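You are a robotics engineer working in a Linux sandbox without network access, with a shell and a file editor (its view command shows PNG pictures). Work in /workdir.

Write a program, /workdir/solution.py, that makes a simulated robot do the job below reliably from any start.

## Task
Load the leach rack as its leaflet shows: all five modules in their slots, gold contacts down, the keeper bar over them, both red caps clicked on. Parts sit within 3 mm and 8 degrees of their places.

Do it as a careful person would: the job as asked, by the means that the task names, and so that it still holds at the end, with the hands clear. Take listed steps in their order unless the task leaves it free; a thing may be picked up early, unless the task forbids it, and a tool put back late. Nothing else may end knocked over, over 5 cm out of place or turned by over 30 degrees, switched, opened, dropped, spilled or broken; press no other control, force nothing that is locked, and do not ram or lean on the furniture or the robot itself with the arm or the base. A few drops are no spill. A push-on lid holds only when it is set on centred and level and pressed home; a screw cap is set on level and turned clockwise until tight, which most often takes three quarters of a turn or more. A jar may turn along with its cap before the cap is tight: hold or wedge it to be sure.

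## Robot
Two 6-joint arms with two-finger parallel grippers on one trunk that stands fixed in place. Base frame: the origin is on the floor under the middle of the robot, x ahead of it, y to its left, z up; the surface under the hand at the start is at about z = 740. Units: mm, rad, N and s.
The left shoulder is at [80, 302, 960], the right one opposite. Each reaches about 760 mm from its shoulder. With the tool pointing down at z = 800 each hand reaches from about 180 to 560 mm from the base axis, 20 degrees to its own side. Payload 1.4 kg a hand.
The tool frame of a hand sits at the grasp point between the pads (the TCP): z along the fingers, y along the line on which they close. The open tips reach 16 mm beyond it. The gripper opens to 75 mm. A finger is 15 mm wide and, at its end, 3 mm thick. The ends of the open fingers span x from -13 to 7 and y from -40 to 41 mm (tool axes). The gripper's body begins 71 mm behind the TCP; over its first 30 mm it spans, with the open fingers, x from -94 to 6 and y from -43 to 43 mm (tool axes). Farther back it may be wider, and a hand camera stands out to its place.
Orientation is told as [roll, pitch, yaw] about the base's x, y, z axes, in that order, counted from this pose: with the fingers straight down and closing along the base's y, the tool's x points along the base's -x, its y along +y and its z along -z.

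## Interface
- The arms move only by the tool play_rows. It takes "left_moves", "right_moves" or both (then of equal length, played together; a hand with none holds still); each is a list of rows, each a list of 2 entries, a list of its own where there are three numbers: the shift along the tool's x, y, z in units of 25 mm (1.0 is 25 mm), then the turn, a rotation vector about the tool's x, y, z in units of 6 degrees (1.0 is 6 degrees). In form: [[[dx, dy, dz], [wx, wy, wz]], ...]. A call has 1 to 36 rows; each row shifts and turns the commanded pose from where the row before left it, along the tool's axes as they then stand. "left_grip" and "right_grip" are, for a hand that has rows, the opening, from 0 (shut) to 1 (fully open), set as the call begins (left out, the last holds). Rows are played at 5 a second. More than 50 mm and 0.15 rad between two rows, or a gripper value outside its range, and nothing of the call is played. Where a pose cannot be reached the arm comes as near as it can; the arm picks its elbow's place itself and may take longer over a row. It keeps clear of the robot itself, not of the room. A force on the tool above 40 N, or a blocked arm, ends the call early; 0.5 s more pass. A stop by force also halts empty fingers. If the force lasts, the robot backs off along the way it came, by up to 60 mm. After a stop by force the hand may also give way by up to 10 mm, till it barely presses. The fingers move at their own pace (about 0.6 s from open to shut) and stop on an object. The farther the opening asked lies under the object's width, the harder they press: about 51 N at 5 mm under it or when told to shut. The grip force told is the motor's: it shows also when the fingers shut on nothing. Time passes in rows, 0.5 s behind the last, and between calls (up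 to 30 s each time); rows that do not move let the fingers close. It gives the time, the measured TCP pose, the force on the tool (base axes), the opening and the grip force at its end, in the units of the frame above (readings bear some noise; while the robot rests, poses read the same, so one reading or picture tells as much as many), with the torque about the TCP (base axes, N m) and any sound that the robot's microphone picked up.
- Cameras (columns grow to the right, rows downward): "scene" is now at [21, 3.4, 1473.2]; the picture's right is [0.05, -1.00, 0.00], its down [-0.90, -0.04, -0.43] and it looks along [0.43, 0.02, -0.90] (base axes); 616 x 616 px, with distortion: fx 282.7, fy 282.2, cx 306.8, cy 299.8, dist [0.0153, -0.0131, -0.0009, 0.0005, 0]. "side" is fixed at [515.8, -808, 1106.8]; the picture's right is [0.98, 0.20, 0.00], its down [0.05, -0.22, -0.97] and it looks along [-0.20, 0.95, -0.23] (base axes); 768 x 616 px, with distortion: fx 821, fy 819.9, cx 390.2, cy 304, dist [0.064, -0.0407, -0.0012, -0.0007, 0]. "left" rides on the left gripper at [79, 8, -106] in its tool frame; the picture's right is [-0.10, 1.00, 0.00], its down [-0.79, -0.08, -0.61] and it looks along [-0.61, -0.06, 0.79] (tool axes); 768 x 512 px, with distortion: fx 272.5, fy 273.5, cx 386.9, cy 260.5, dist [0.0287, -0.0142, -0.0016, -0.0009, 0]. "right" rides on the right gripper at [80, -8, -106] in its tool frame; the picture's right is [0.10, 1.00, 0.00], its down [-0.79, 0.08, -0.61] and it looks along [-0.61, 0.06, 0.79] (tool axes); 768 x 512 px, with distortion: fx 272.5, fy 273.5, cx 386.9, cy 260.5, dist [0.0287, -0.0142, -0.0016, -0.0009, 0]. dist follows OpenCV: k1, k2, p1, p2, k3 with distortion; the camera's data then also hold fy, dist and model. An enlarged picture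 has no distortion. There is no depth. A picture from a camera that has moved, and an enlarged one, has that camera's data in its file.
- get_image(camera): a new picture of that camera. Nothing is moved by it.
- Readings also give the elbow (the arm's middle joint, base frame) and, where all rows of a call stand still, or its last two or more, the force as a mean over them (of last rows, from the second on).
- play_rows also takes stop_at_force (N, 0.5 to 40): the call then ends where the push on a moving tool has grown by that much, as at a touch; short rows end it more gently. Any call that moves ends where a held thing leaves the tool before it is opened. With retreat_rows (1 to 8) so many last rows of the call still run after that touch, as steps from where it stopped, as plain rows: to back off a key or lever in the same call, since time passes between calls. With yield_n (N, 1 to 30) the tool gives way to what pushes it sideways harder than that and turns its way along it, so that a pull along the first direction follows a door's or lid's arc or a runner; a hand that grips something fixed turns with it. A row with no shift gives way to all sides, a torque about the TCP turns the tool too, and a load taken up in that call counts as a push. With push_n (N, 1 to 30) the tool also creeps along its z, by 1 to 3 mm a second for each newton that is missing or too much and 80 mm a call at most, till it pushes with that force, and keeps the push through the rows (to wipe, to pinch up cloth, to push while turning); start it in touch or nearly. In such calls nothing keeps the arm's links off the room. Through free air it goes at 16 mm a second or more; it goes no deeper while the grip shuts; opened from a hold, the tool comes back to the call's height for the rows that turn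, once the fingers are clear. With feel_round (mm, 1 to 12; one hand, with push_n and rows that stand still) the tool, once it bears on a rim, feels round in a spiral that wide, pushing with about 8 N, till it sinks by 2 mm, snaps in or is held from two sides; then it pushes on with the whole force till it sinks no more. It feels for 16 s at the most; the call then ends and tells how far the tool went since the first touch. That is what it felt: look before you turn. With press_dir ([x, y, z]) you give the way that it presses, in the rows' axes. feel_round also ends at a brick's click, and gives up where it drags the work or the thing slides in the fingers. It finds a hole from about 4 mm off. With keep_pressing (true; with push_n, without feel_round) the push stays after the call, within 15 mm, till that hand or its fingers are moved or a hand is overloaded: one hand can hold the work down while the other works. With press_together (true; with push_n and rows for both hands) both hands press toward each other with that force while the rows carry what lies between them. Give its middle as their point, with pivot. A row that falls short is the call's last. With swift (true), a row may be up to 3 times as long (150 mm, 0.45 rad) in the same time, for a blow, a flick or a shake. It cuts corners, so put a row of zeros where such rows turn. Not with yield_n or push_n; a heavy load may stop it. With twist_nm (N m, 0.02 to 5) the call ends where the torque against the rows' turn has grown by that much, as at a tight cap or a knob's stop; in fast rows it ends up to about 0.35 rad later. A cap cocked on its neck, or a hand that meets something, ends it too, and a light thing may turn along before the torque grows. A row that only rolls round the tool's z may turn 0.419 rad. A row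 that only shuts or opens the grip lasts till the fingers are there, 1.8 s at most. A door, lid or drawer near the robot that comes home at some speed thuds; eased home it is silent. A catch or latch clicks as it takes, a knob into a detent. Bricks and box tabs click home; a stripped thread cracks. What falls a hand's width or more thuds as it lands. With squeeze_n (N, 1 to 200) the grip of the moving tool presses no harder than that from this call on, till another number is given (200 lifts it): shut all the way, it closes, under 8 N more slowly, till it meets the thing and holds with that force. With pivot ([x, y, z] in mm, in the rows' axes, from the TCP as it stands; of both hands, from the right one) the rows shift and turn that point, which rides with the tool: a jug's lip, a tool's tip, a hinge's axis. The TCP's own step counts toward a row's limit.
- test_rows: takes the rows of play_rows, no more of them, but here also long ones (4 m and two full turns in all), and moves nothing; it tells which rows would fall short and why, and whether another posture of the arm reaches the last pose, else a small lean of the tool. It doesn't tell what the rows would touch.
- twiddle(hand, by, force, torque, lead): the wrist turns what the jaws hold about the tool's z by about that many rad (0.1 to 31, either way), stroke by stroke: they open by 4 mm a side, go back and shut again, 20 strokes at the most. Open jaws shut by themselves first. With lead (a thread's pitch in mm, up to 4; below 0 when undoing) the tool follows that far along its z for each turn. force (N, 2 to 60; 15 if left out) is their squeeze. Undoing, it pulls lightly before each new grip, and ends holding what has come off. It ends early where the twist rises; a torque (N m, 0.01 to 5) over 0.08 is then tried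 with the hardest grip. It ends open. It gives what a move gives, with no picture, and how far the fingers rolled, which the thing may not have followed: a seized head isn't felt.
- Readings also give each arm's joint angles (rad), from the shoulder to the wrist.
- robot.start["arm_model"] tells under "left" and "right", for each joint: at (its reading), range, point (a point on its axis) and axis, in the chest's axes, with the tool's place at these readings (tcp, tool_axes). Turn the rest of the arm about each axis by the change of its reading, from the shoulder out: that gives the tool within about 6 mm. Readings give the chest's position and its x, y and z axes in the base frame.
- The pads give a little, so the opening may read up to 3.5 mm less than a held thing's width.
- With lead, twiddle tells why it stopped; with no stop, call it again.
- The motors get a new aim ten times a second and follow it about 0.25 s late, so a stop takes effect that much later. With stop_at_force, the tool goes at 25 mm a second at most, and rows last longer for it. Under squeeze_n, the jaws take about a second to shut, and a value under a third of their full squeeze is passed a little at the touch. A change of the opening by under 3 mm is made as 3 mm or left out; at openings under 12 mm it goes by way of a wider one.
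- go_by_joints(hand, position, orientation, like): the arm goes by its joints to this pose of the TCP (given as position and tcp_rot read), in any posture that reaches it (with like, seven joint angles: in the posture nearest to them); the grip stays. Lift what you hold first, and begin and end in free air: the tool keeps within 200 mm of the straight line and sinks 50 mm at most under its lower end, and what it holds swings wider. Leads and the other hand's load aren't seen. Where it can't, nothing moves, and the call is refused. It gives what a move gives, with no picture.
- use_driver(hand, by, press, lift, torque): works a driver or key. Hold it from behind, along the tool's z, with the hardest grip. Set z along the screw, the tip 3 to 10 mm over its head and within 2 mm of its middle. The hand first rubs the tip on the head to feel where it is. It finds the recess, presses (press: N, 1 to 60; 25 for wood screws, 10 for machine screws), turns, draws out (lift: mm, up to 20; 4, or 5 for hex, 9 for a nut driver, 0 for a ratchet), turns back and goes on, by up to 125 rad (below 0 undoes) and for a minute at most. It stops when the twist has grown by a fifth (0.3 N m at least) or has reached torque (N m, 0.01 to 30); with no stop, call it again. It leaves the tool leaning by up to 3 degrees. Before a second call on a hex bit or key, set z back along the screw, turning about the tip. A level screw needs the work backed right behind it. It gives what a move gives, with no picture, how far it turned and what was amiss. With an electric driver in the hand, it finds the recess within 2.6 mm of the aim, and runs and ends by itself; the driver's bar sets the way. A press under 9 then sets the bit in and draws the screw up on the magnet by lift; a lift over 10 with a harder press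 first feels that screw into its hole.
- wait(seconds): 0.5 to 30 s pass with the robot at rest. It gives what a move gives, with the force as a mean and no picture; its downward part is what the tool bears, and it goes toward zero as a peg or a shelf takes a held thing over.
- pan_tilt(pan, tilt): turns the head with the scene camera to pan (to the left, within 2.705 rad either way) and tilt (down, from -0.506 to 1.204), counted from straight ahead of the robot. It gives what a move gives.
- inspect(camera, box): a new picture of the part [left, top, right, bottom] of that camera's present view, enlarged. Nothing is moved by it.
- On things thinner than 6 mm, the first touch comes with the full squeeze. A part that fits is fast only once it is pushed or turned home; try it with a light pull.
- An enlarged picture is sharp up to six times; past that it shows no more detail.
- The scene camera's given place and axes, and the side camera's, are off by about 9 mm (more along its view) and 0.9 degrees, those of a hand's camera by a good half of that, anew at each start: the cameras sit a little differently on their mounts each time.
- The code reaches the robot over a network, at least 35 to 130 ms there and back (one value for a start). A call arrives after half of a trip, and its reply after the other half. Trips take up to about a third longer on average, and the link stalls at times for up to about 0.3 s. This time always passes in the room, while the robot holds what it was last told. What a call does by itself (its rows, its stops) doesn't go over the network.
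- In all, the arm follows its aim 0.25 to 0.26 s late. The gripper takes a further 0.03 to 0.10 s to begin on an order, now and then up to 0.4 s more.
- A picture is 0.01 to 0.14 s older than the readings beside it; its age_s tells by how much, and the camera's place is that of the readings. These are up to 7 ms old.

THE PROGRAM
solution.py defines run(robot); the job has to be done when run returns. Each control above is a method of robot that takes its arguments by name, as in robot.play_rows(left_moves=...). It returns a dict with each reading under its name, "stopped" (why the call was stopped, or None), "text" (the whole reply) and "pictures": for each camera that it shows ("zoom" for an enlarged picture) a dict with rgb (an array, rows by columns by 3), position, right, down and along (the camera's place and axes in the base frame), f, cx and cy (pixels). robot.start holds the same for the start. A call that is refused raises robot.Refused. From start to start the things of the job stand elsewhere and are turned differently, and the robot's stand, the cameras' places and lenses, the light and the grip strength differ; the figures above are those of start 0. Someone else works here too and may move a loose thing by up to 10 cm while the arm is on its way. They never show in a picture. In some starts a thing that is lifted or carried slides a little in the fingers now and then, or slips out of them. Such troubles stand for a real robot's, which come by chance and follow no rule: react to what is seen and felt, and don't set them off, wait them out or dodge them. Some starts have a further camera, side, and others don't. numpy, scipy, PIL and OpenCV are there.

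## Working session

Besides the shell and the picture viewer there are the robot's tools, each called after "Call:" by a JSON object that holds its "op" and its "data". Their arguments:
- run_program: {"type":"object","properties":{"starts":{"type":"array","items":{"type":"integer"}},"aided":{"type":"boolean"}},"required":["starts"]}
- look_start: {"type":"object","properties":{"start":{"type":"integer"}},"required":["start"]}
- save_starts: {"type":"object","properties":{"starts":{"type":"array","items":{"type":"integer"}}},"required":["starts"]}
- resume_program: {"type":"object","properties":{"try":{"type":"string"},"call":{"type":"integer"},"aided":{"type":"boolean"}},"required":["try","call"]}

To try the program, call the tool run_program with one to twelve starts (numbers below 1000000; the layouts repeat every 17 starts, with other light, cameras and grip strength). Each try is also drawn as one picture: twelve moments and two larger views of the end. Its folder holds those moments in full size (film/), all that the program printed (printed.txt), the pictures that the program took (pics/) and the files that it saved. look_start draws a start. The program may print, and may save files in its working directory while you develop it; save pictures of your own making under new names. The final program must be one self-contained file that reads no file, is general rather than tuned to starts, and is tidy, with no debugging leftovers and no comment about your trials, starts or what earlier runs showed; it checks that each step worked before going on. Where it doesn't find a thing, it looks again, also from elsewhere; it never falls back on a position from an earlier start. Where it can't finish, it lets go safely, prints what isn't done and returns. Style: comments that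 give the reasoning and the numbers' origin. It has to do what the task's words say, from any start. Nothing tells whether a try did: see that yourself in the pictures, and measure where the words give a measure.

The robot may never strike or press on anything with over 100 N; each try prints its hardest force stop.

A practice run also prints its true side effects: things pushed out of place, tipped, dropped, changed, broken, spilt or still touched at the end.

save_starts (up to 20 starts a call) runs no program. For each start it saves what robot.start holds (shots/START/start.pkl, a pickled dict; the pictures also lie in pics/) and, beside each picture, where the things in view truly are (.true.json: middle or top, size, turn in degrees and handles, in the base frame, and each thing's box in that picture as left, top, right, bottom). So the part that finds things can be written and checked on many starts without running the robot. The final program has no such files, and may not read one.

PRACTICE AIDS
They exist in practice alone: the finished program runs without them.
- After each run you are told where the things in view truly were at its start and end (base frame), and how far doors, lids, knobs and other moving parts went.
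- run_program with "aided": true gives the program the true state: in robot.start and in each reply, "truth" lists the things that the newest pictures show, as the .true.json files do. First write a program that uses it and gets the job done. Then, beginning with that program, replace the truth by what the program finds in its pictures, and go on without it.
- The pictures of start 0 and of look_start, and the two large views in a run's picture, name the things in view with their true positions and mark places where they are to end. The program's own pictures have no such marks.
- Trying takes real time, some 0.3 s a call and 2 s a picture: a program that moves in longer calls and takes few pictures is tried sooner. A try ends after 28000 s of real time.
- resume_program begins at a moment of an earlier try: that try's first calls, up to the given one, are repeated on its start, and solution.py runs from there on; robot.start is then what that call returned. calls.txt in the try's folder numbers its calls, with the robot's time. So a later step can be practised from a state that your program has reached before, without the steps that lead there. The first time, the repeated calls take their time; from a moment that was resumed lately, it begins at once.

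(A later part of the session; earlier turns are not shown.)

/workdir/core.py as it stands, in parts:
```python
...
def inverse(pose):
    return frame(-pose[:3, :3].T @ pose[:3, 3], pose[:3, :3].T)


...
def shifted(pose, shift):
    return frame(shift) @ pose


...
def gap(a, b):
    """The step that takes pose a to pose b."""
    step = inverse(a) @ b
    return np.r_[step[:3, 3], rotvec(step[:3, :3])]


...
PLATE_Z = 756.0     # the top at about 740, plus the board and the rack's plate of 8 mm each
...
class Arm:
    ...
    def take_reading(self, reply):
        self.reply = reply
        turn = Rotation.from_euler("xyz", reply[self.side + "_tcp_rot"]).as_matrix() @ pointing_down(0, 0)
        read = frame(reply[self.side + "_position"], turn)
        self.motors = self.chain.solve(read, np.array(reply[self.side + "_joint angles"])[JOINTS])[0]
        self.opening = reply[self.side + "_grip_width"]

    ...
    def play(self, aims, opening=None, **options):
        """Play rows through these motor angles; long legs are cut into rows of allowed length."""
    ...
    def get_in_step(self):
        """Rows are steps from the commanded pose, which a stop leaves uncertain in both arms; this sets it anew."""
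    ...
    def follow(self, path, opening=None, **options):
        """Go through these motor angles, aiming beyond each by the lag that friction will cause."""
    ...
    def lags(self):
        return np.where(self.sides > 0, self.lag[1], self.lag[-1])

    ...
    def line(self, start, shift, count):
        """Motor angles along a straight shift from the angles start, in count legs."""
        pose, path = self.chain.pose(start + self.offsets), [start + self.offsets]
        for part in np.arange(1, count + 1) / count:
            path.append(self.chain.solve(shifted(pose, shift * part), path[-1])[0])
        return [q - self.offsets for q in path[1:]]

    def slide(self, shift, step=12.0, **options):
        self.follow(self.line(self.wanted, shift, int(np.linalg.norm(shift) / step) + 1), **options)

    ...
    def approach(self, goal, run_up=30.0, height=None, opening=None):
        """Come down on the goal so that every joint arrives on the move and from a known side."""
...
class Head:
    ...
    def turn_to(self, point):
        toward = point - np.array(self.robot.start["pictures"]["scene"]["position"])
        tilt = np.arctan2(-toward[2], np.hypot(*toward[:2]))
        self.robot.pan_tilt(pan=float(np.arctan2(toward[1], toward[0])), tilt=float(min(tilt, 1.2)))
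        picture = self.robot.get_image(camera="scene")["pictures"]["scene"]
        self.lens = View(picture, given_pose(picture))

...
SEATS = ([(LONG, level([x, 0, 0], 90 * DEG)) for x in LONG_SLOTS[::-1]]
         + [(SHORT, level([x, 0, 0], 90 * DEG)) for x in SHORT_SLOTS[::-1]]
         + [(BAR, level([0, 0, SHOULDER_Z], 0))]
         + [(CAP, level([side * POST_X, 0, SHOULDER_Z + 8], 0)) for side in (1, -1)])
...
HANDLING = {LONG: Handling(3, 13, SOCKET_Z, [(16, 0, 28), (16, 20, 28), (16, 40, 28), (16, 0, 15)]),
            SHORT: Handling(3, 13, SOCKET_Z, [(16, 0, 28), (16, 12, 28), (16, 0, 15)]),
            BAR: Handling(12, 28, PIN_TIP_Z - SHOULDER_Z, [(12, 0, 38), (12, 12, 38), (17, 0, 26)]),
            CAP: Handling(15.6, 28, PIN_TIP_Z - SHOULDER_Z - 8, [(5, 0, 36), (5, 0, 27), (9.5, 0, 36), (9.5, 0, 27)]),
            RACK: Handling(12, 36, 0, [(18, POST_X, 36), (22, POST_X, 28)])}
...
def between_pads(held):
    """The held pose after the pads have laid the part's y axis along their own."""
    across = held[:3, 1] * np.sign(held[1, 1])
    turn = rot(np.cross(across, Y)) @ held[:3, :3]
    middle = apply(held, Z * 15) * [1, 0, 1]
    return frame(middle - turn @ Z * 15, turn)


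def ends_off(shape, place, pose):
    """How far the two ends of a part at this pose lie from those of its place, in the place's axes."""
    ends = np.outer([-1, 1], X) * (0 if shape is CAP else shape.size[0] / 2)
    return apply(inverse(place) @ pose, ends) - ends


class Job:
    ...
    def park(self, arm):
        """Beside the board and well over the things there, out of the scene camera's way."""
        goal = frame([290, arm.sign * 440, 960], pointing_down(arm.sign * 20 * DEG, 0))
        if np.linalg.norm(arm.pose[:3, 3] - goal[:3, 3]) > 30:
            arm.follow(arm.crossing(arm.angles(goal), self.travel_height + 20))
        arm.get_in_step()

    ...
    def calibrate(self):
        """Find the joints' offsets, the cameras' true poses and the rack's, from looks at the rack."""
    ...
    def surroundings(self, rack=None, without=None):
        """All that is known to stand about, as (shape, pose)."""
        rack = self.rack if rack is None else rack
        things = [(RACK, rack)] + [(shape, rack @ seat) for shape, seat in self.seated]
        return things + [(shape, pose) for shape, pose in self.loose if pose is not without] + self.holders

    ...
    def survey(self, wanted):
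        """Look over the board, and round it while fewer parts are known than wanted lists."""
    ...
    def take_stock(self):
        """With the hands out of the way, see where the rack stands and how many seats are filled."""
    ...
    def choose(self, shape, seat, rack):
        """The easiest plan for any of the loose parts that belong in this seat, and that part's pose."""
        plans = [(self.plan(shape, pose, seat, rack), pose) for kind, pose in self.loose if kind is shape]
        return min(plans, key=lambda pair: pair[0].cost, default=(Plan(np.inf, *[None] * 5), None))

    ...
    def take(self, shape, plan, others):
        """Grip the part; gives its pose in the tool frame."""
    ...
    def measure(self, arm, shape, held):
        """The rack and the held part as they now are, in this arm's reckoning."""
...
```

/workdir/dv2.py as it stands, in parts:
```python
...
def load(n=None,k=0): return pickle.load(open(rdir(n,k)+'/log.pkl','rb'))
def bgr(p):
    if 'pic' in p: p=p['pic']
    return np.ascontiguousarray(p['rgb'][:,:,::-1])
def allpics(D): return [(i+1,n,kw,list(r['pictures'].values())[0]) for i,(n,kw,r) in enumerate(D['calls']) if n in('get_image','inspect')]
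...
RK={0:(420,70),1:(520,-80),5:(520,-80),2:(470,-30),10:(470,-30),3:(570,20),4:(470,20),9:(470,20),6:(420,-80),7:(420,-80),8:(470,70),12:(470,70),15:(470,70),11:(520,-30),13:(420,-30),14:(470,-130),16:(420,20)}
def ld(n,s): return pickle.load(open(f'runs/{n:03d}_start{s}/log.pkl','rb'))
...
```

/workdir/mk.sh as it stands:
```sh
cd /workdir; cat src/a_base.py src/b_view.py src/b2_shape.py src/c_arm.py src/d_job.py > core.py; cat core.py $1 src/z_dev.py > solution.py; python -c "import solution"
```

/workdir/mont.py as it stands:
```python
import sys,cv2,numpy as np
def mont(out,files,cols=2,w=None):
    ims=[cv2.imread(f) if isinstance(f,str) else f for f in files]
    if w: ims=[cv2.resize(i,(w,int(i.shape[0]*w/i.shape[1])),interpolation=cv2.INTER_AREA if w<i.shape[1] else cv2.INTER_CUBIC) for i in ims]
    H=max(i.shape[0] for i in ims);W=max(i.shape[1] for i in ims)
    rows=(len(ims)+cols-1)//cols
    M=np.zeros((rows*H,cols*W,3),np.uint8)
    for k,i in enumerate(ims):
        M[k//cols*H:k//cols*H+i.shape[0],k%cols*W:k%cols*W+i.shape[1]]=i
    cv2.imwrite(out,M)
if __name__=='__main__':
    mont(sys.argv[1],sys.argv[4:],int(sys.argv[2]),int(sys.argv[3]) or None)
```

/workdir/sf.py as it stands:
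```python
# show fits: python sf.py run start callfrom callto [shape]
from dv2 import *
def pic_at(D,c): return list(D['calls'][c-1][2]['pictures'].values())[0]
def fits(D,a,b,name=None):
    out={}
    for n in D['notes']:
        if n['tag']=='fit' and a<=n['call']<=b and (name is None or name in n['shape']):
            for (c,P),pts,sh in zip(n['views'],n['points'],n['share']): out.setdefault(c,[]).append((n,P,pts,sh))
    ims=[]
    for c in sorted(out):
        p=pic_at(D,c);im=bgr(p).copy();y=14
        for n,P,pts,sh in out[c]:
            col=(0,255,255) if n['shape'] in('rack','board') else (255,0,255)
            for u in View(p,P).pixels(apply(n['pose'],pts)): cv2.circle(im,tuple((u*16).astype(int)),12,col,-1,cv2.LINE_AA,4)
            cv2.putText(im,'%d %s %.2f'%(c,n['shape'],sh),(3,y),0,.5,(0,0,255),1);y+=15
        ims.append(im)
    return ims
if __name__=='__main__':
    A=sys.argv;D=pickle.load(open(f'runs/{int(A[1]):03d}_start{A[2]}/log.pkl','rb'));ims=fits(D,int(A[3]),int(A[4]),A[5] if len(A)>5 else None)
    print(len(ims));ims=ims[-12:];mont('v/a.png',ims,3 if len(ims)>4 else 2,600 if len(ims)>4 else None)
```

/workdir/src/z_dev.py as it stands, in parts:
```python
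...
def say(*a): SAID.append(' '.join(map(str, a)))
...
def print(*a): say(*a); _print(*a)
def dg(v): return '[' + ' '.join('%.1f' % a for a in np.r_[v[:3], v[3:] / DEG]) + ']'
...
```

```bash
cd /workdir && cat runs/019_start1/said.txt | sed 's/  */ /g'
```

```text
goal [560, -110, 830] 0 [ 0.28 1.09 0.77 1.11 1.04 -1.25]
 err [-0.4 1.1 0.3] dq [ 2.3 -0.8 0.3] m-aim [ 6 13 -1 7 12 6]
 err [ 0.9 -2.2 1. ] dq [-4.3 -2.6 1.2] m-aim [-1 12 7 0 7 6]
 err [-0.3 0. -0.2] dq [ 0.2 -0.3 1.3] m-aim [ 4 13 3 3 8 1]
 err [-0.3 0.2 -0.1] dq [ 0.6 -0.4 1. ] m-aim [ 3 13 3 3 8 1]
 err [-0.2 -1.6 0.8] dq [-2.7 -4.5 5.4] m-aim [-1 15 3 -1 6 1]
 err [-0.8 0.2 1.1] dq [ 0.9 -5. 5.3] m-aim [ 3 21 -6 1 5 2]
 err [ 1.6 -1.9 0.2] dq [-4.2 1.9 -4.2] m-aim [ 1 15 7 -6 6 3]
goal [560, -110, 830] 1 [ 0.27 1.09 0.77 1.11 1.04 -1.25]
 err [ 0.3 -1. 2.3] dq [-2. -6.4 3.6] m-aim [ 7 20 -6 4 11 12]
 err [-0.2 0.5 2.5] dq [ 1. -6.7 3.5] m-aim [ 6 27 -10 5 10 5]
 err [ 0.8 -2.4 0.1] dq [-4.8 -0.5 0.7] m-aim [ 0 24 -3 -1 8 7]
 err [ 0.6 0.3 -0.3] dq [ 0.2 2.9 -4.2] m-aim [ 4 14 14 -10 8 3]
 err [ 1. -0.3 2.3] dq [-1.1 -3.7 -1.4] m-aim [ 5 -13 15 -16 8 4]
 err [ 1.4 1.2 -0. ] dq [ 1.4 5.3 -9.6] m-aim [ 3 14 11 -5 4 1]
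 err [ 1. -1.4 1.5] dq [-3.1 -2.7 -0.4] m-aim [ -1 -17 26 -17 4 2]
goal [560, -110, 830] 2 [ 0.27 1.09 0.78 1.1 1.03 -1.25]
 err [0.3 2.2 1.6] dq [ 3.9 -1.3 -3.6] m-aim [ 2 -17 -1 4 9 1]
 err [-0.1 -1.3 0.3] dq [-2.3 -2.5 3.4] m-aim [-3 15 4 3 4 1]
 err [0.1 0.5 1.1] dq [ 0.9 -2.2 -0. ] m-aim [ 3 14 2 -1 5 0]
 err [ 0.4 -1.4 0.9] dq [-2.7 -2.9 1.9] m-aim [-1 20 -6 4 4 0]
 err [-0.6 0.9 0.3] dq [ 1.9 -1.6 1.6] m-aim [ 1 18 0 -2 3 0]
 err [ 1.2 -0.7 1.3] dq [-1.9 -1. -3. ] m-aim [-1 17 7 -6 5 0]
 err [0.8 0.6 1.1] dq [ 0.7 -0.2 -3.8] m-aim [ 2 15 14 -9 3 0]
goal [450, -40, 830] 0 [ 0.61 0.85 1.2 0.98 1.4 -0.95]
 err [2. 1.8 1.7] dq [ 0.7 1.2 -9. ] m-aim [ 7 -26 12 -3 11 10]
 err [ 4.2 -1. 4.6] dq [-6.9 -6.9 -6.3] m-aim [ 1 -20 14 -4 6 8]
 err [1.2 0.6 3.2] dq [-0.4 -6.4 -1.4] m-aim [ 4 16 21 -9 5 5]
 err [-0. 0.3 -0.6] dq [ 0.5 2. -1.2] m-aim [ 4 15 20 -7 7 6]
 err [-0.6 -0.7 0.6] dq [-0.5 -4.1 4.8] m-aim [ 5 -15 24 -15 7 6]
 err [1.4 1.6 1. ] dq [ 1.1 1.8 -7.3] m-aim [ 3 14 -1 -9 5 5]
 err [3.1 1.1 2.9] dq [-1.8 -1.2 -9.7] m-aim [ -3 -13 16 -8 3 3]
goal [450, -40, 830] 1 [ 0.6 0.82 1.24 0.95 1.4 -0.96]
 err [-0.6 0.6 0.4] dq [ 1.9 -1.5 1.2] m-aim [ 4 -15 -11 12 11 9]
 err [ 0.9 -2. 0.1] dq [-4.5 -1.1 1.7] m-aim [ 0 11 -9 9 8 4]
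 err [-0.5 -0.3 1.1] dq [ 0.2 -4.6 3.9] m-aim [ 2 13 -7 4 5 1]
 err [0.1 0.4 1.6] dq [ 0.7 -4. 0.8] m-aim [ 2 17 -8 4 6 2]
 err [ 0.4 -0.4 1.4] dq [-1.1 -3.8 1.3] m-aim [ -2 21 -11 6 6 2]
 err [0.2 0.7 1.3] dq [ 1.1 -2.5 -0.7] m-aim [ 3 22 -6 1 7 3]
 err [ 1.4 -0.7 0.3] dq [-2.9 1. -2.9] m-aim [-1 22 -6 4 7 3]
goal [450, -40, 830] 2 [ 0.59 0.88 1.15 1. 1.4 -0.97]
 err [1.8 2.1 0.9] dq [ 1.6 3.7 -10.4] m-aim [ 3 -16 -8 12 12 8]
 err [ 0.8 -0.6 0.8] dq [-1.9 -1.5 -0.4] m-aim [ -3 -18 14 5 9 8]
 err [-3.7 -2.5 -3.7] dq [ 0. -0.5 15.2] m-aim [ 2 11 0 4 6 4]
 err [-1.9 -1.6 -1.8] dq [-0.5 -0.9 8.7] m-aim [ 3 13 -14 5 7 4]
 err [3.7 1.7 4.6] dq [ -1.3 -4. -11.4] m-aim [ 4 13 3 0 7 4]
 err [1.5 1.3 2.7] dq [ 0.6 -3.2 -5.1] m-aim [ 3 17 11 0 6 4]
 err [-1.1 0.3 -0.7] dq [1.9 0.1 2.5] m-aim [ 2 15 12 -4 6 4]
goal [560, -80, 850] 0 [0.45 0.84 1.21 0.58 1.8 0.39]
 err [-0.5 -1.6 0.8] dq [-2.3 -5.1 5.9] m-aim [ 4 -9 -16 14 10 7]
 err [0.7 0.3 3.4] dq [-0.1 -6.4 -0. ] m-aim [ 4 15 -9 5 8 4]
 err [0.7 0.9 3.5] dq [ 0.9 -6. -1. ] m-aim [ 2 20 -5 3 6 2]
 err [ 1.6 -1.8 1.3] dq [-4.3 -1.1 -2.1] m-aim [ 1 21 9 2 7 3]
 err [ 0.1 0.6 -0.1] dq [ 0.9 1.2 -1.5] m-aim [ 2 18 14 -1 6 2]
 err [ 0.6 -1.5 0.6] dq [-3. -1.6 0.9] m-aim [-1 -8 12 0 6 3]
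 err [ 0.5 -0.1 0.1] dq [-0.6 1. -1.7] m-aim [ 4 11 -5 0 7 4]
goal [560, -80, 850] 1 [0.45 0.84 1.19 0.59 1.8 0.39]
 err [-0.3 0.6 -1. ] dq [ 1.3 2.3 -0.7] m-aim [ 3 -19 -2 2 9 7]
 err [2.1 0.1 3.1] dq [-1.4 -2.3 -5.8] m-aim [ -2 -18 6 -2 9 -1]
 err [-0. 0.5 -1. ] dq [ 0.9 3. -1.8] m-aim [ 1 15 -4 11 6 0]
 err [-1.7 -3.2 -1.4] dq [-3.8 -4.8 11.9] m-aim [ 0 -14 1 -6 4 0]
 err [0.9 0.2 1.1] dq [-0.3 -0.2 -3. ] m-aim [ 3 15 -7 -1 3 0]
 err [0.8 0.5 1.3] dq [ 0.3 -0.7 -2.9] m-aim [ 2 15 9 -1 4 0]
 err [-1.3 0. -1.7] dq [1.1 0.7 4. ] m-aim [ 1 15 5 -1 2 -1]
goal [560, -80, 850] 2 [0.46 0.85 1.17 0.6 1.81 0.4 ]
 err [-0.5 2.7 -0.6] dq [ 4.9 3.2 -3.4] m-aim [ 0 -18 -5 10 8 3]
 err [ 0.4 -0.3 2.2] dq [-0.8 -5. 1.2] m-aim [ -4 -16 11 4 4 2]
 err [-0.3 0. 1.3] dq [ 0.3 -4.2 2.7] m-aim [ 2 17 -8 6 6 2]
 err [-0.1 1.1 1.4] dq [ 1.9 -2.7 -0.1] m-aim [-1 16 -1 -1 1 1]
 err [ 0.8 -0.8 1.6] dq [-1.9 -3. -0.2] m-aim [-1 20 -2 -1 3 3]
 err [0.2 1.5 1.3] dq [ 2.4 -1.1 -2.2] m-aim [ 0 21 1 -1 3 1]
 err [0.8 0. 0.4] dq [-0.6 0.9 -2.9] m-aim [-3 21 7 1 1 0]
```

```bash
cd /workdir && cat > e_scrub.py <<'E'

def scrub(arm, depth, radius, turns, per=6):
    base = arm.wanted
    pose = arm.chain.pose(base + arm.offsets)
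    n = turns * per
    aims = []
    for k in range(n):
        r = radius * (0.35 + 0.65 * k / (n - 1)); a = 2 * np.pi * k / per
        aims.append(arm.line(base, np.array([r * np.cos(a), r * np.sin(a), 0]), 1)[0] - arm.lags() * [0, 1, 0, 0, 0, 0])
    arm.play(aims + [base - arm.lags()])

def run(robot):
    job = Job(robot)
    for arm in job.arms: job.park(arm)
    job.head.turn_to(np.array([470, 0, PLATE_Z]))
    job.calibrate(); job.take_stock(); job.survey([s for s, _ in SEATS])
    shape, seat = SEATS[0]
    plan, pose = job.choose(shape, seat, job.rack); arm = plan.arm
    job.loose = [p for p in job.loose if p[1] is not pose]
    gripped = held = between_pads(job.take(shape, plan, job.surroundings()))
    how = HANDLING[shape]; rack = job.rack; rng = np.random.default_rng(0)
    hover = shifted(plan.seat, Z * (how.sink + 20))
    arm.approach(rack @ hover @ inverse(held), height=job.travel_height)
    rack, held = job.measure(arm, shape, gripped)
    hover = shifted(plan.seat, Z * (how.sink + 4))
    for trial in range(24):
        a = rng.uniform(0, 7); d = np.array([np.cos(a), np.sin(a), 0]) * 1.8
        arm.approach(rack @ shifted(hover, d) @ inverse(held))
        rack, held = job.measure(arm, shape, gripped)
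        off = ends_off(shape, rack @ hover, arm.pose @ held)
        method = trial % 3
        arm.slide(-Z * (9 if method < 2 else 5), step=5)
        z0 = gap(rack @ plan.seat, arm.pose @ held)[:3]; t0 = arm.reply['time_s']; txt = ''
        if method == 0: scrub(arm, 5, 6, 5)
        elif method == 1: scrub(arm, 5, 8.5, 5)
        else:
            down = list(arm.pose[:3, :3].T @ -Z)
            r = robot.play_rows(**{arm.side + '_moves': [[[0, 0, 0], [0, 0, 0]]] * 3}, push_n=4, feel_round=4, press_dir=down)
            arm.take_reading(r); txt = [l for l in r['text'].splitlines() if ':' not in l[:30] or 'feel' in l or 'touch' in l]
            arm.wanted = arm.aim = arm.motors; arm.command = arm.chain.pose(arm.aim); arm.out_of_step.add(arm.side)
        z1 = gap(rack @ plan.seat, arm.pose @ held)[:3]
        r0 = job.rack
        rack, held = job.measure(arm, shape, gripped)
        say('TRIAL', method, off[:, :2].ravel().round(1), z0.round(1), z1.round(1), dg(gap(rack @ plan.seat, arm.pose @ held)), 'rack', gap(r0, job.rack)[:2].round(1), round(arm.reply['time_s'] - t0), txt if trial < 6 else '')
        arm.wanted = arm.motors; arm.follow([arm.wanted])
        arm.slide(Z * 30)
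        if method == 2: say('   after', ((arm.motors - arm.wanted) * 1000).round(), (arm.pose - arm.chain.pose(arm.wanted + arm.offsets))[:3, 3].round(1))
        arm.get_in_step()
E
sh mk.sh e_scrub.py
```

```text
(no output)
```

Call:
{"op": "run_program", "data": {"starts": [1,9]}}

```text
start 1: the program ran to its end; ended at 517 s after 266 calls; force stops 0; side effects: lr module is still touched; picture: runs/020_start1/film.png
truly, at the start (base frame, mm): scrap module middle [490.0, 55.0, 764.0], turned 0.0 degrees; laptop scrap module middle [530.0, -210.0, 763.0], turned 0.0 degrees; scrap module middle [490.0, 100.0, 764.0], turned 0.0 degrees; laptop scrap module middle [530.0, -255.0, 763.0], turned 0.0 degrees; scrap module middle [490.0, 145.0, 764.0], turned 0.0 degrees; keeper bar middle [343.0, -215.0, 760.0], turned 23.0 degrees; post cap middle [643.0, -287.0, 748.0], turned -87.0 degrees; post cap middle [445.0, -289.0, 756.0], turned -164.0 degrees; rack kit board middle [490.0, -80.0, 749.0], turned -90.0 degrees; leach rack middle [520.0, -80.0, 776.0], turned -90.0 degrees; blue scrub top middle [520.0, 385.0, 758.0], its own corners (two of the hem, then the upper outer ends) [[437.0, 581.0, 742.0], [304.0, 230.0, 741.0], [613.0, 164.0, 741.0], [581.0, 663.0, 747.0]], the middle of its top edge [635.0, 385.0, 752.0], 38% lying open; folded scrub top middle [509.0, -524.0, 769.0], turned -89.0 degrees; folded scrub top middle [526.0, -519.0, 749.0], turned -91.0 degrees
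truly, at the end (base frame, mm): scrap module middle [565.0, -79.0, 772.0], turned 90.0 degrees; laptop scrap module middle [531.0, -210.0, 763.0], turned 0.0 degrees; scrap module middle [490.0, 100.0, 764.0], turned 0.0 degrees; laptop scrap module middle [530.0, -255.0, 763.0], turned 0.0 degrees; scrap module middle [490.0, 145.0, 764.0], turned 0.0 degrees; keeper bar middle [343.0, -215.0, 760.0], turned 23.0 degrees; post cap middle [643.0, -287.0, 748.0], turned -87.0 degrees; post cap middle [445.0, -289.0, 756.0], turned -164.0 degrees; leach rack middle [522.0, -80.0, 776.0], turned -90.0 degrees; rack kit board middle [491.0, -80.0, 749.0], turned -90.0 degrees; leach rack leaflet middle [790.0, -56.0, 873.0], turned -103.0 degrees; blue scrub top middle [521.0, 385.0, 758.0], its own corners (two of the hem, then the upper outer ends) [[437.0, 581.0, 742.0], [304.0, 230.0, 741.0], [611.0, 163.0, 740.0], [581.0, 663.0, 747.0]], the middle of its top edge [635.0, 385.0, 752.0], 38% lying open; folded scrub top middle [526.0, -519.0, 749.0], turned -91.0 degrees; folded scrub top middle [509.0, -524.0, 769.0], turned -89.0 degrees
  [stopped] 68 play_rows stopped in row 3 (right hand): it sank and bears again, or is held from two sides; the commanded pose is now the measured one
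: _run(_Rec(robot))
         ~~~~^^^^^^^^^^^^^
  File "solution.py", line 1281, in run
    rack, held = job.measure(arm, shape, gripped)
                 ~~~~~~~~~~~^^^^^^^^^^^^^^^^^^^^^
  File "solution.py", line 1090, in measure
    raise Trouble("the rack is not where it was")
<run_path>.Trouble: the rack is not where it was

start 9: the program ran to its end; ended at 519 s after 269 calls; force stops 0; side effects: lr module is still touched; picture: runs/020_start9/film.png
truly, at the start (base frame, mm): scrap module middle [440.0, 155.0, 764.0], turned 0.0 degrees; laptop scrap module middle [480.0, -110.0, 763.0], turned 0.0 degrees; scrap module middle [440.0, 200.0, 764.0], turned 0.0 degrees; laptop scrap module middle [480.0, -155.0, 763.0], turned 0.0 degrees; scrap module middle [440.0, 245.0, 764.0], turned 0.0 degrees; keeper bar middle [470.0, -212.0, 762.0], turned -90.0 degrees; post cap middle [346.0, 58.0, 757.0], turned 60.0 degrees; post cap middle [359.0, 8.0, 756.0], turned -62.0 degrees; folded scrub top middle [459.0, -424.0, 769.0], turned -89.0 degrees; folded scrub top middle [476.0, -419.0, 749.0], turned -91.0 degrees; blue scrub top middle [470.0, 485.0, 758.0], its own corners (two of the hem, then the upper outer ends) [[387.0, 681.0, 742.0], [254.0, 330.0, 741.0], [563.0, 264.0, 741.0], [531.0, 763.0, 747.0]], the middle of its top edge [585.0, 486.0, 752.0], 38% lying open; rack kit board middle [440.0, 20.0, 749.0], turned -90.0 degrees; leach rack middle [470.0, 20.0, 776.0], turned -90.0 degrees
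truly, at the end (base frame, mm): scrap module middle [518.0, 21.0, 810.0], turned -90.0 degrees; laptop scrap module middle [480.0, -109.0, 763.0], turned 0.0 degrees; scrap module middle [440.0, 200.0, 764.0], turned 0.0 degrees; laptop scrap module middle [480.0, -154.0, 763.0], turned 0.0 degrees; scrap module middle [440.0, 245.0, 764.0], turned 0.0 degrees; keeper bar middle [470.0, -211.0, 762.0], turned -90.0 degrees; post cap middle [346.0, 58.0, 757.0], turned 60.0 degrees; post cap middle [359.0, 8.0, 756.0], turned -62.0 degrees; leach rack middle [471.0, 20.0, 776.0], turned -90.0 degrees; rack kit board middle [440.0, 21.0, 749.0], turned -90.0 degrees; leach rack leaflet middle [722.0, -9.0, 873.0], turned -82.0 degrees; folded scrub top middle [459.0, -424.0, 769.0], turned -89.0 degrees; folded scrub top middle [476.0, -419.0, 749.0], turned -91.0 degrees
  [stopped] 152 play_rows stopped in row 3 (left hand): it sank and bears again, or is held from two sides; the commanded pose is now the measured one
  [stopped] 236 play_rows stopped in row 3 (left hand): it sank and bears again, or is held from two sides; the commanded pose is now the measured one
```

```bash
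cd /workdir && for s in 1 9; do grep "TRIAL\|after\|Trou\|stopped" runs/020_start$s/said.txt | sed 's/  */ /g' | cut -c1-330; done
```

```text
TRIAL 0 [-2.5 2.3 -2.5 2.7] [-1.9 0.1 13.5] [-0.6 0.1 7.3] [-0.1 -0.0 6.6 -0.1 -0.3 0.1] rack [ 0.1 -0.1] 7 
TRIAL 1 [2. 4.1 2. 4.2] [ 2.3 2. 13.4] [1.8 1. 4.4] [0.8 0.4 4.2 0.3 -0.5 -0.1] rack [0.2 0. ] 7 
 [stopped] 68 play_rows stopped in row 3 (right hand): it sank and bears again, or is held from two sides; the commanded pose is now the measured one
TRIAL 2 [2.8 0. 2.8 0.3] [ 2.9 -0.5 13.8] [8.8 1.1 7.8] [7.8 0.1 8.1 1.1 -6.5 -0.5] rack [0.3 0.1] 5 ["right joints allow a turn about the tool's z of: [0.524, -0.698]", 'the right tool went since the first touch: [-0.5, 0.7, -6.1]']
 after [ -5. 7. 8. -4. -2. -11.] [-0.5 -3. -5.8]
TRIAL 0 [0.7 0.9 0.7 1. ] [ 0.7 -0. 11.3] [1. 0.6 6.3] [-0.3 -0.2 6.3 0.4 -0.1 -0.1] rack [0. 0.] 7 
TRIAL 1 [-0. 0.2 -0. 0.1] [-0.2 -0.6 9.1] [0.1 0. 6.3] [-0.0 -0.1 7.2 0.3 -0.3 0.1] rack [ 0. -0.2] 7 
TRIAL 2 [0.7 1.1 0.7 1.1] [ 0.6 0.8 10.2] [ 3.4 0.4 -2.1] [1.0 -0.6 -0.4 -1.5 -0.6 0.1] rack [0.8 0.2] 18 ["right joints allow a turn about the tool's z of: [0.698, -0.698]", 'the right tool went since the first touch: [0.3, 0.3, -0.4]']
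 after [ -0. 30. 41. -62. 2. -9.] [ -0.7 -0.9 -24.9]
TRIAL 0 [1.3 3.4 1.3 2.9] [ 1.1 3.2 13.8] [-0.3 0.4 6.8] [-0.5 -0.1 6.7 -0.2 -0.3 0.1] rack [ 0.1 -0. ] 7 
TRIAL 1 [-1. -2.5 -1. -2.7] [ 0.2 -3.1 13.2] [-3. -7.9 11.7] [-4.5 -10.3 11.7 -1.5 -0.1 -0.3] rack [-1.1 -0.1] 7 
TRIAL 2 [ 1. -0.4 1. 0. ] [ 0.7 0.8 13.9] [ 1.8 -0.2 -2.1] [1.7 -0.6 -1.0 -1.1 -0.6 0.1] rack [0.3 0.2] 19 
 after [ -3. 32. 23. -43. 2. -6.] [ -0.4 -2.1 -21.7]
TRIAL 0 [-0.5 -0.6 -0.5 -0.5] [ 0.9 -3. 14.6] [ 2.9 -5.8 10. ] [1.2 -7.5 9.7 -1.3 -0.4 0.0] rack [-0.4 0. ] 7 
TRIAL 1 [ 0.4 -2.3 0.4 -2.4] [ 0.3 -0. 10.5] [-0.4 0.4 1.8] [0.2 0.4 0.3 0.7 -0.9 0.2] rack [ 0.2 -0.1] 7 
TRIAL 2 [ 2.7 -1.5 2.7 -1.3] [ 1.6 -1.6 16.3] [ 2.6 -3.3 12.3] [2.2 -3.2 14.0 -3.4 -0.9 2.4] rack [ 0. -0.] 18 
 after [-12. 24. 54. -37. -1. -5.] [ -7.1 -8.5 -26.7]
TRIAL 0 [-2.2 1.3 -2.2 1.2] [-2.1 0.2 12. ] [-1.9 -0.1 11.6] [3.7 -0.4 12.0 0.6 1.1 -0.3] rack [0. 0.] 7 
TRIAL 1 [-5. -0.4 -5. -0.6] [-4.9 -0.4 12.9] [-3.7 -3.5 13.5] [-3.9 -3.4 14.3 -0.5 -0.9 0.4] rack [-0. 0.] 7 
TRIAL 2 [0.2 0.5 0.2 0.6] [-0.5 0.6 13.6] [ 2.4 -0.4 -1.8] [1.4 -0.6 -1.1 -0.0 -2.0 0.4] rack [0.7 0.3] 20 
 after [ -1. 30. 50. -78. 3. -0.] [ -0.5 -1.2 -27. ]
TRIAL 0 [ 1.5 0. 1.4 -0.2] [ 1.9 0.3 13.5] [1.7 0.6 6.4] [1.0 -0.5 5.5 -0.2 0.9 0.1] rack [0.1 0.1] 7 
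TRIAL 1 [1.1 0.8 1.1 0.9] [ 0.8 -0.5 13. ] [0.3 0.3 5.8] [0.4 -0.3 5.0 0.2 -0.7 0.3] rack [ 0.2 -0.1] 7 
TRIAL 2 [-0. 1.5 -0. 1.7] [ 0.4 1.1 12.2] [ 4. 0.6 -2. ] [10.7 -0.7 -3.3 -1.4 -6.5 -0.3] rack [0.7 0.3] 19 
 after [ -2. 43. 5. -33. 3. -14.] [ 0. -2. -23.]
TRIAL 0 [-5.6 0.7 -6.3 1.3] [-6.1 0.8 12.7] [-6. 1.3 8.6] [-6.8 0.5 8.6 -0.2 5.5 0.5] rack [ 0. -0.] 7 
TRIAL 1 [1.7 1.6 1.7 1.7] [1.9 1.1 7.8] [1.2 0.9 6.4] [0.1 -0.1 6.2 0.0 -1.0 0.3] rack [ 0.1 -0.2] 7 
TRIAL 2 [3.9 0.8 3.9 1.1] [ 3.8 -0.6 15.6] [ 4.5 -6.5 9.7] [5.2 -6.4 12.4 -3.5 -3.1 2.8] rack [0.2 0. ] 18 
 after [ -6. 49. -5. -1. 25. -21.] [ -2.4 -7.8 -26.2]
TRIAL 0 [ 1.3 -0.8 1.2 -0.9] [0.4 0.4 7.8] [-0.6 0. 4.1] [8.6 -0.2 0.5 1.0 -12.2 -0.4] rack [ 0.2 -0.1] 7 
TRIAL 1 [ -9.2 0.6 -12.1 1.2] [-10.7 1. 13.9] [-8.1 -0.5 12.7] [-10.0 -1.1 13.1 -0.0 11.0 0.5] rack [-0.1 0.1] 7 
 raise Trouble("the rack is not where it was")
<run_path>.Trouble: the rack is not where it was
TRIAL 0 [ 0.3 -0.1 0.3 0.3] [ 0.9 -1.7 12.3] [ 1.4 -1.6 1.2] [0.6 -0.8 0.9 -0.6 0.0 0.2] rack [-0. -0.1] 7 
TRIAL 1 [-0.9 1.9 -1. 1.5] [-0.1 -2.1 8.9] [ 0.4 -1.5 2.5] [0.2 -1.2 1.3 -0.6 -0.3 -0.1] rack [0.1 0.2] 7 
TRIAL 2 [-1.3 3. -1.3 2.7] [-0.3 2. 14.8] [ 0.9 4.5 13.1] [-1.6 6.6 14.5 2.0 -0.2 0.3] rack [0.1 0.1] 17 ["left joints allow a turn about the tool's z of: [0.873, -0.698]", 'the left tool went since the first touch: [2.9, 0.6, -0.7]']
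 after [ -4. 19. 27. -19. -13. -6.] [ -4. 2.4 -16.8]
TRIAL 0 [-0.1 1.5 -0.1 1.5] [ 3.8 2.2 14.5] [3.8 5.9 3.1] [1.9 7.1 1.8 0.6 0.2 -0.2] rack [ 0.2 -0. ] 7 
TRIAL 1 [0.7 1.8 0.7 1.3] [ 2. 1.8 15. ] [ 4.1 6. 14.9] [3.2 6.9 14.8 1.1 -0.7 -0.1] rack [-0.2 0. ] 7 
TRIAL 2 [-2.4 1.5 -2.4 1.3] [ 0.1 2. 15.4] [1.2 5.4 7.7] [1.5 7.3 9.6 1.0 -6.5 -1.2] rack [ 0.2 -0. ] 18 ["left joints allow a turn about the tool's z of: [0.873, -3.316]", 'the left tool went since the first touch: [2.3, 3.2, -6.4]']
 after [ 1. 29. 16. -18. 35. -2.] [ -1.2 6.9 -20.2]
TRIAL 0 [-1.8 -1.8 -1.8 -1.6] [ 0.2 -1.7 5.6] [ 2.1 -2.1 2.3] [0.3 -0.8 1.9 -0.8 0.7 0.1] rack [-0.1 -0. ] 7 
TRIAL 1 [1.7 2.1 1.7 1.5] [ 3.1 2.1 15.1] [2.3 6.1 2.3] [2.0 8.0 0.4 1.2 -0.1 -0.1] rack [-0.5 0.1] 7 
TRIAL 2 [ 0.8 -1.8 0.8 -3.4] [ 1.9 -3. 15. ] [ 4.2 -3.3 -0.4] [0.5 -0.3 0.7 1.4 -0.0 0.1] rack [ 0.4 -0.5] 19 
 after [ -3. 32. 6. -26. -5. -5.] [ 0.3 0.6 -17.3]
TRIAL 0 [ 1. 0.1 1. -0. ] [ 1.9 -1.3 12.7] [ 2.4 -1.9 1.1] [0.4 -0.8 1.2 -1.0 0.0 0.2] rack [-0.1 -0. ] 7 
TRIAL 1 [0.9 2.3 0.9 2.3] [ 2.5 2.8 14.3] [ 4.8 6.5 14.8] [4.0 6.8 15.0 1.0 -1.0 -0.4] rack [-0.2 0. ] 7 
 [stopped] 152 play_rows stopped in row 3 (left hand): it sank and bears again, or is held from two sides; the commanded pose is now the measured one
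TRIAL 2 [-0.6 3.1 -0.6 3.1] [ 1. 3.7 15.7] [-0.3 6. 2.9] [-2.9 7.6 2.4 2.6 0.8 -0.3] rack [-0.2 0.1] 12 
 after [-1. 8. 7. -2. -2. -4.] [-2. 1.2 -5.8]
TRIAL 0 [2. 1.3 2. 0.7] [ 3.4 0.6 14.8] [ 5.9 5.5 15.4] [5.4 6.2 15.2 0.9 -1.2 -0.2] rack [-0.2 0. ] 7 
TRIAL 1 [-2.6 -0.3 -2.7 -1. ] [-2.1 -1.7 12.3] [ 0.3 -1.3 1.8] [0.3 -0.5 1.4 -1.2 0.1 -0.2] rack [-0. 0.] 7 
TRIAL 2 [-1. 1.6 -1. 1.6] [ 0.3 1. 15.5] [ 1. 5.1 14.2] [0.5 5.8 15.7 2.2 -1.7 -0.9] rack [0.1 0.1] 18 
 after [ -7. 39. 28. -42. 5. -3.] [ -0.4 5.2 -27. ]
TRIAL 0 [-3.4 1.8 -3.5 2.6] [-0. 3.5 15.6] [ 1.2 5.8 13.4] [0.9 6.6 13.5 1.0 0.3 0.1] rack [-0.2 0. ] 7 
TRIAL 1 [-1.1 2.7 -1.1 2.6] [ 1.5 3.3 15.3] [2.3 5.4 2.4] [2.0 6.9 1.2 0.2 -0.6 -0.3] rack [-0.3 0. ] 7 
TRIAL 2 [ 0.1 -0.5 0.1 -1.1] [-0.4 -1.8 10.5] [ 3.8 -2.3 -0.1] [0.6 -0.3 1.1 -0.0 -0.6 -0.1] rack [ 0.1 -0.5] 19 
 after [ -0. 30. 20. -38. -2. -8.] [ -0.4 -0.1 -19.4]
TRIAL 0 [ 0.1 -2.3 0.1 -2.8] [ 0.3 -1.9 9.4] [ 1.4 -2.2 2.6] [0.3 -1.1 1.8 -0.4 -0.2 -0.2] rack [-0.1 -0. ] 7 
TRIAL 1 [-0.6 -1. -0.6 -0.9] [-0.1 -1.7 11.1] [ 1.4 -1.9 2.4] [0.6 -1.0 1.4 -0.5 -0.5 -0.0] rack [-0.1 -0. ] 7 
 [stopped] 236 play_rows stopped in row 3 (left hand): it sank and bears again, or is held from two sides; the commanded pose is now the measured one
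TRIAL 2 [-0.6 2.1 -0.6 2. ] [ 0.8 3.2 16.2] [5.3 7.1 2. ] [3.6 7.9 1.4 1.1 -0.8 -0.2] rack [0. 0.] 12 
 after [ -1. -7. 30. -20. -3. -4.] [-1.6 1.2 -4.3]
TRIAL 0 [-2.4 2.1 -2.4 1.8] [ 1.5 3.7 14.8] [ 2.9 6. 14.6] [2.1 6.7 14.8 1.0 -1.2 -0.2] rack [-0.2 0. ] 7 
TRIAL 1 [ 0.9 -0.5 0.9 -1.2] [ 1.8 -1.8 5.3] [ 2.5 -2. 2.6] [0.8 -0.8 2.3 -1.0 0.7 0.0] rack [-0.1 -0.1] 7 
TRIAL 2 [ 1.2 -0.2 1.2 -0.1] [ 2.6 0.9 15.6] [ 2.9 3.8 14.6] [2.5 4.6 16.2 2.0 -2.0 -0.7] rack [0.1 0.1] 17 
 after [ -1. 27. 33. -13. -1. -4.] [ -8.2 4.7 -22.7]
```

```bash
cd /workdir && cat > t16.py <<'E'
from sf import *
ims=[]
D=ld(18,13);ims+=fits(D,106,106)[-1:]
D=ld(18,7);ims+=fits(D,223,223)[-1:]
D=ld(18,1)
for c,n,kw,p in allpics(D):
    if 280<=c<=282 and kw['camera']!='scene': ims.append(bgr(p))
print(len(ims));mont('v/a.png',ims,2,700)
E
python t16.py; grep -A30 "^cap" runs/018_start1/said.txt | grep "^cap\|take\|survey" | cut -c1-150
```

```text
4
cap right 2.03 [ 639. -291.  739.] lean 32 [-7.8  0.  21.9] 36 yaws 1 30
   take 280 60 [2.1 0.9 61.9 0.1 -0.0 -0.2] [0.95] [-1.1 -2.7 -0.3 0.1 0.0 0.0]
   take 282 0 [2.4 -2.2 2.2 0.1 -0.0 0.1] [0.95 0.  ] [-1.1 -2.7 -0.3 0.1 0.0 0.0]
survey [('cap', array([ 443., -292.,  747.])), ('cap', array([ 675., -345.,  739.]))]
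cap right 2.14 [ 443. -292.  747.] lean 32 [-7.8  0.  21.9] 36 yaws 75 30
   take 289 60 [6.2 -2.4 61.0 0.0 0.3 -0.0] [1.] [-4.8 0.2 -0.9 0.0 -0.0 0.0]
   take 291 0 [-0.8 -0.4 0.9 0.0 0.1 0.1] [0.98 0.88] [-3.9 0.5 -1.8 -0.1 0.0 -0.0]
cap right 2.64 [ 675. -345.  739.] lean 32 [-7.8  0.  21.9] 36 yaws -7 -30
   take 310 60 [-1.6 3.0 54.4 0.1 0.6 -0.0] [0.44] [0.8 -3.5 0.1 0.0 -0.0 -0.0]
   take 312 0 [3.2 0.4 1.1 0.2 -0.1 0.1] [0.25 0.39] [-0.8 -3.1 -1.4 0.0 0.0 0.0]
survey [('cap', array([ 675., -345.,  739.]))]
cap right 2.63 [ 675. -345.  739.] lean 32 [-7.8  0.  21.9] 36 yaws -7 -30
   take 319 60 [-1.0 1.4 59.9 -0.2 0.3 -0.0] [0.41] [1.1 -3.6 0.1 0.0 -0.0 -0.0]
   take 321 0 [-1.4 0.1 3.6 0.1 -0.0 -0.1] [0.3  0.31] [2.6 -3.4 -2.1 0.0 0.0 0.0]
    held = between_pads(self.take(shape, plan, self.surroundings()))
  File "solution.py", line 1062, in take
```

View /workdir/v/a.png

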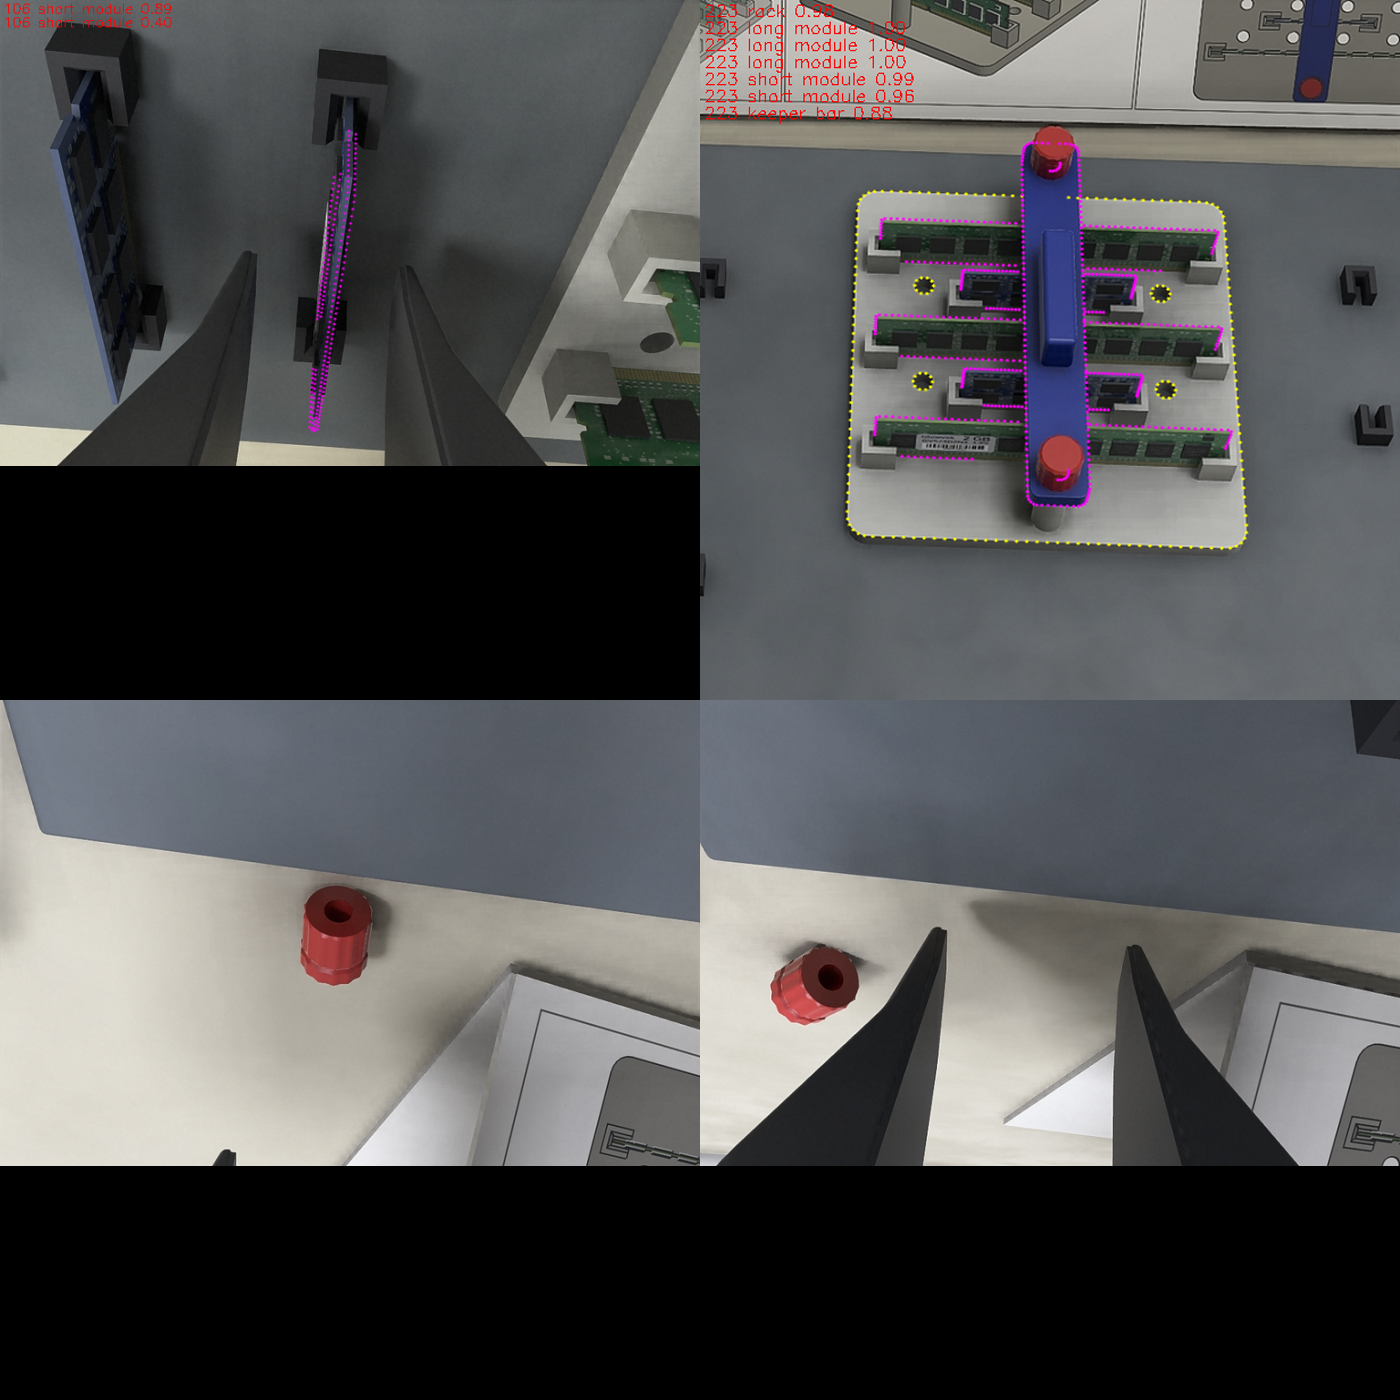

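```bash
cd /workdir && cat > t17.py <<'E'
from dv2 import *
import json
for s in range(17):
    T={}
    for k in [s]+[j for j in range(100,120) if j%17==s]:
      for f in glob.glob(f'shots/{k}/pics/*.true.json'):
        for t in json.load(open(f))['things']:
            if 'leaflet' in t['name']: T['l']=t
            if t['name']=='post cap': T[tuple(np.round(t['centre'],-1))]=t
    l=T.pop('l',None)
    print(s,RK[s],None if l is None else ((np.array(l['centre'])[:2]-RK[s]).round(),l['yaw'],l.get('size')),[(np.array(t['centre'])-[*RK[s],0]).round() for t in T.values()])
E
python t17.py
```

```text
0 (420, 70) (array([256.,   1.]), -80.0, [420.0, 193.0, 265.0]) [array([ -62., -138.,  756.]), array([-112.,   64.,  757.])]
1 (520, -80) None [array([ 123., -206.,  748.]), array([ -75., -209.,  756.])]
2 (470, -30) None [array([-115.,   63.,  757.]), array([-149.,  -89.,  756.])]
3 (570, 20) None [array([-146.,  -93.,  756.]), array([  99., -108.,  756.])]
4 (470, 20) None [array([ -68., -177.,  756.]), array([-162.,  -41.,  756.])]
5 (520, -80) None [array([-159., -222.,  756.]), array([-106.,   43.,  757.])]
6 (420, -80) (array([271.,  38.]), -91.0, [420.0, 193.0, 265.0]) [array([-113.,   -3.,  756.]), array([ 72., 103., 757.])]
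7 (420, -80) (array([221.,  11.]), -89.0, [420.0, 193.0, 265.0]) [array([ 92., 100., 757.]), array([-115.,   82.,  757.])]
8 (470, 70) None [array([ 69., 138., 757.]), array([  95., -128.,  756.])]
9 (470, 20) None [array([-124.,   38.,  757.]), array([-111.,  -12.,  756.])]
10 (470, -30) (array([228.,  37.]), -92.0, [420.0, 193.0, 265.0]) [array([-116.,  -55.,  756.]), array([-108., -118.,  756.])]
11 (520, -30) None [array([ -63., -170.,  756.]), array([-180., -231.,  748.])]
12 (470, 70) None [array([  88., -172.,  756.]), array([  55., -223.,  756.])]
13 (420, -30) (array([241.,  17.]), -89.0, [420.0, 193.0, 265.0]) [array([-134., -121.,  756.]), array([-183.,  -81.,  748.])]
14 (470, -130) (array([226.,  -2.]), -91.0, [420.0, 193.0, 265.0]) [array([-141.,  173.,  757.]), array([  81., -179.,  756.])]
15 (470, 70) None [array([ -58., -111.,  756.]), array([-120.,  -69.,  756.])]
16 (420, 20) (array([241.,  -5.]), -90.0, [420.0, 193.0, 265.0]) [array([-128.,   -9.,  756.]), array([-12., -99., 756.])]
```

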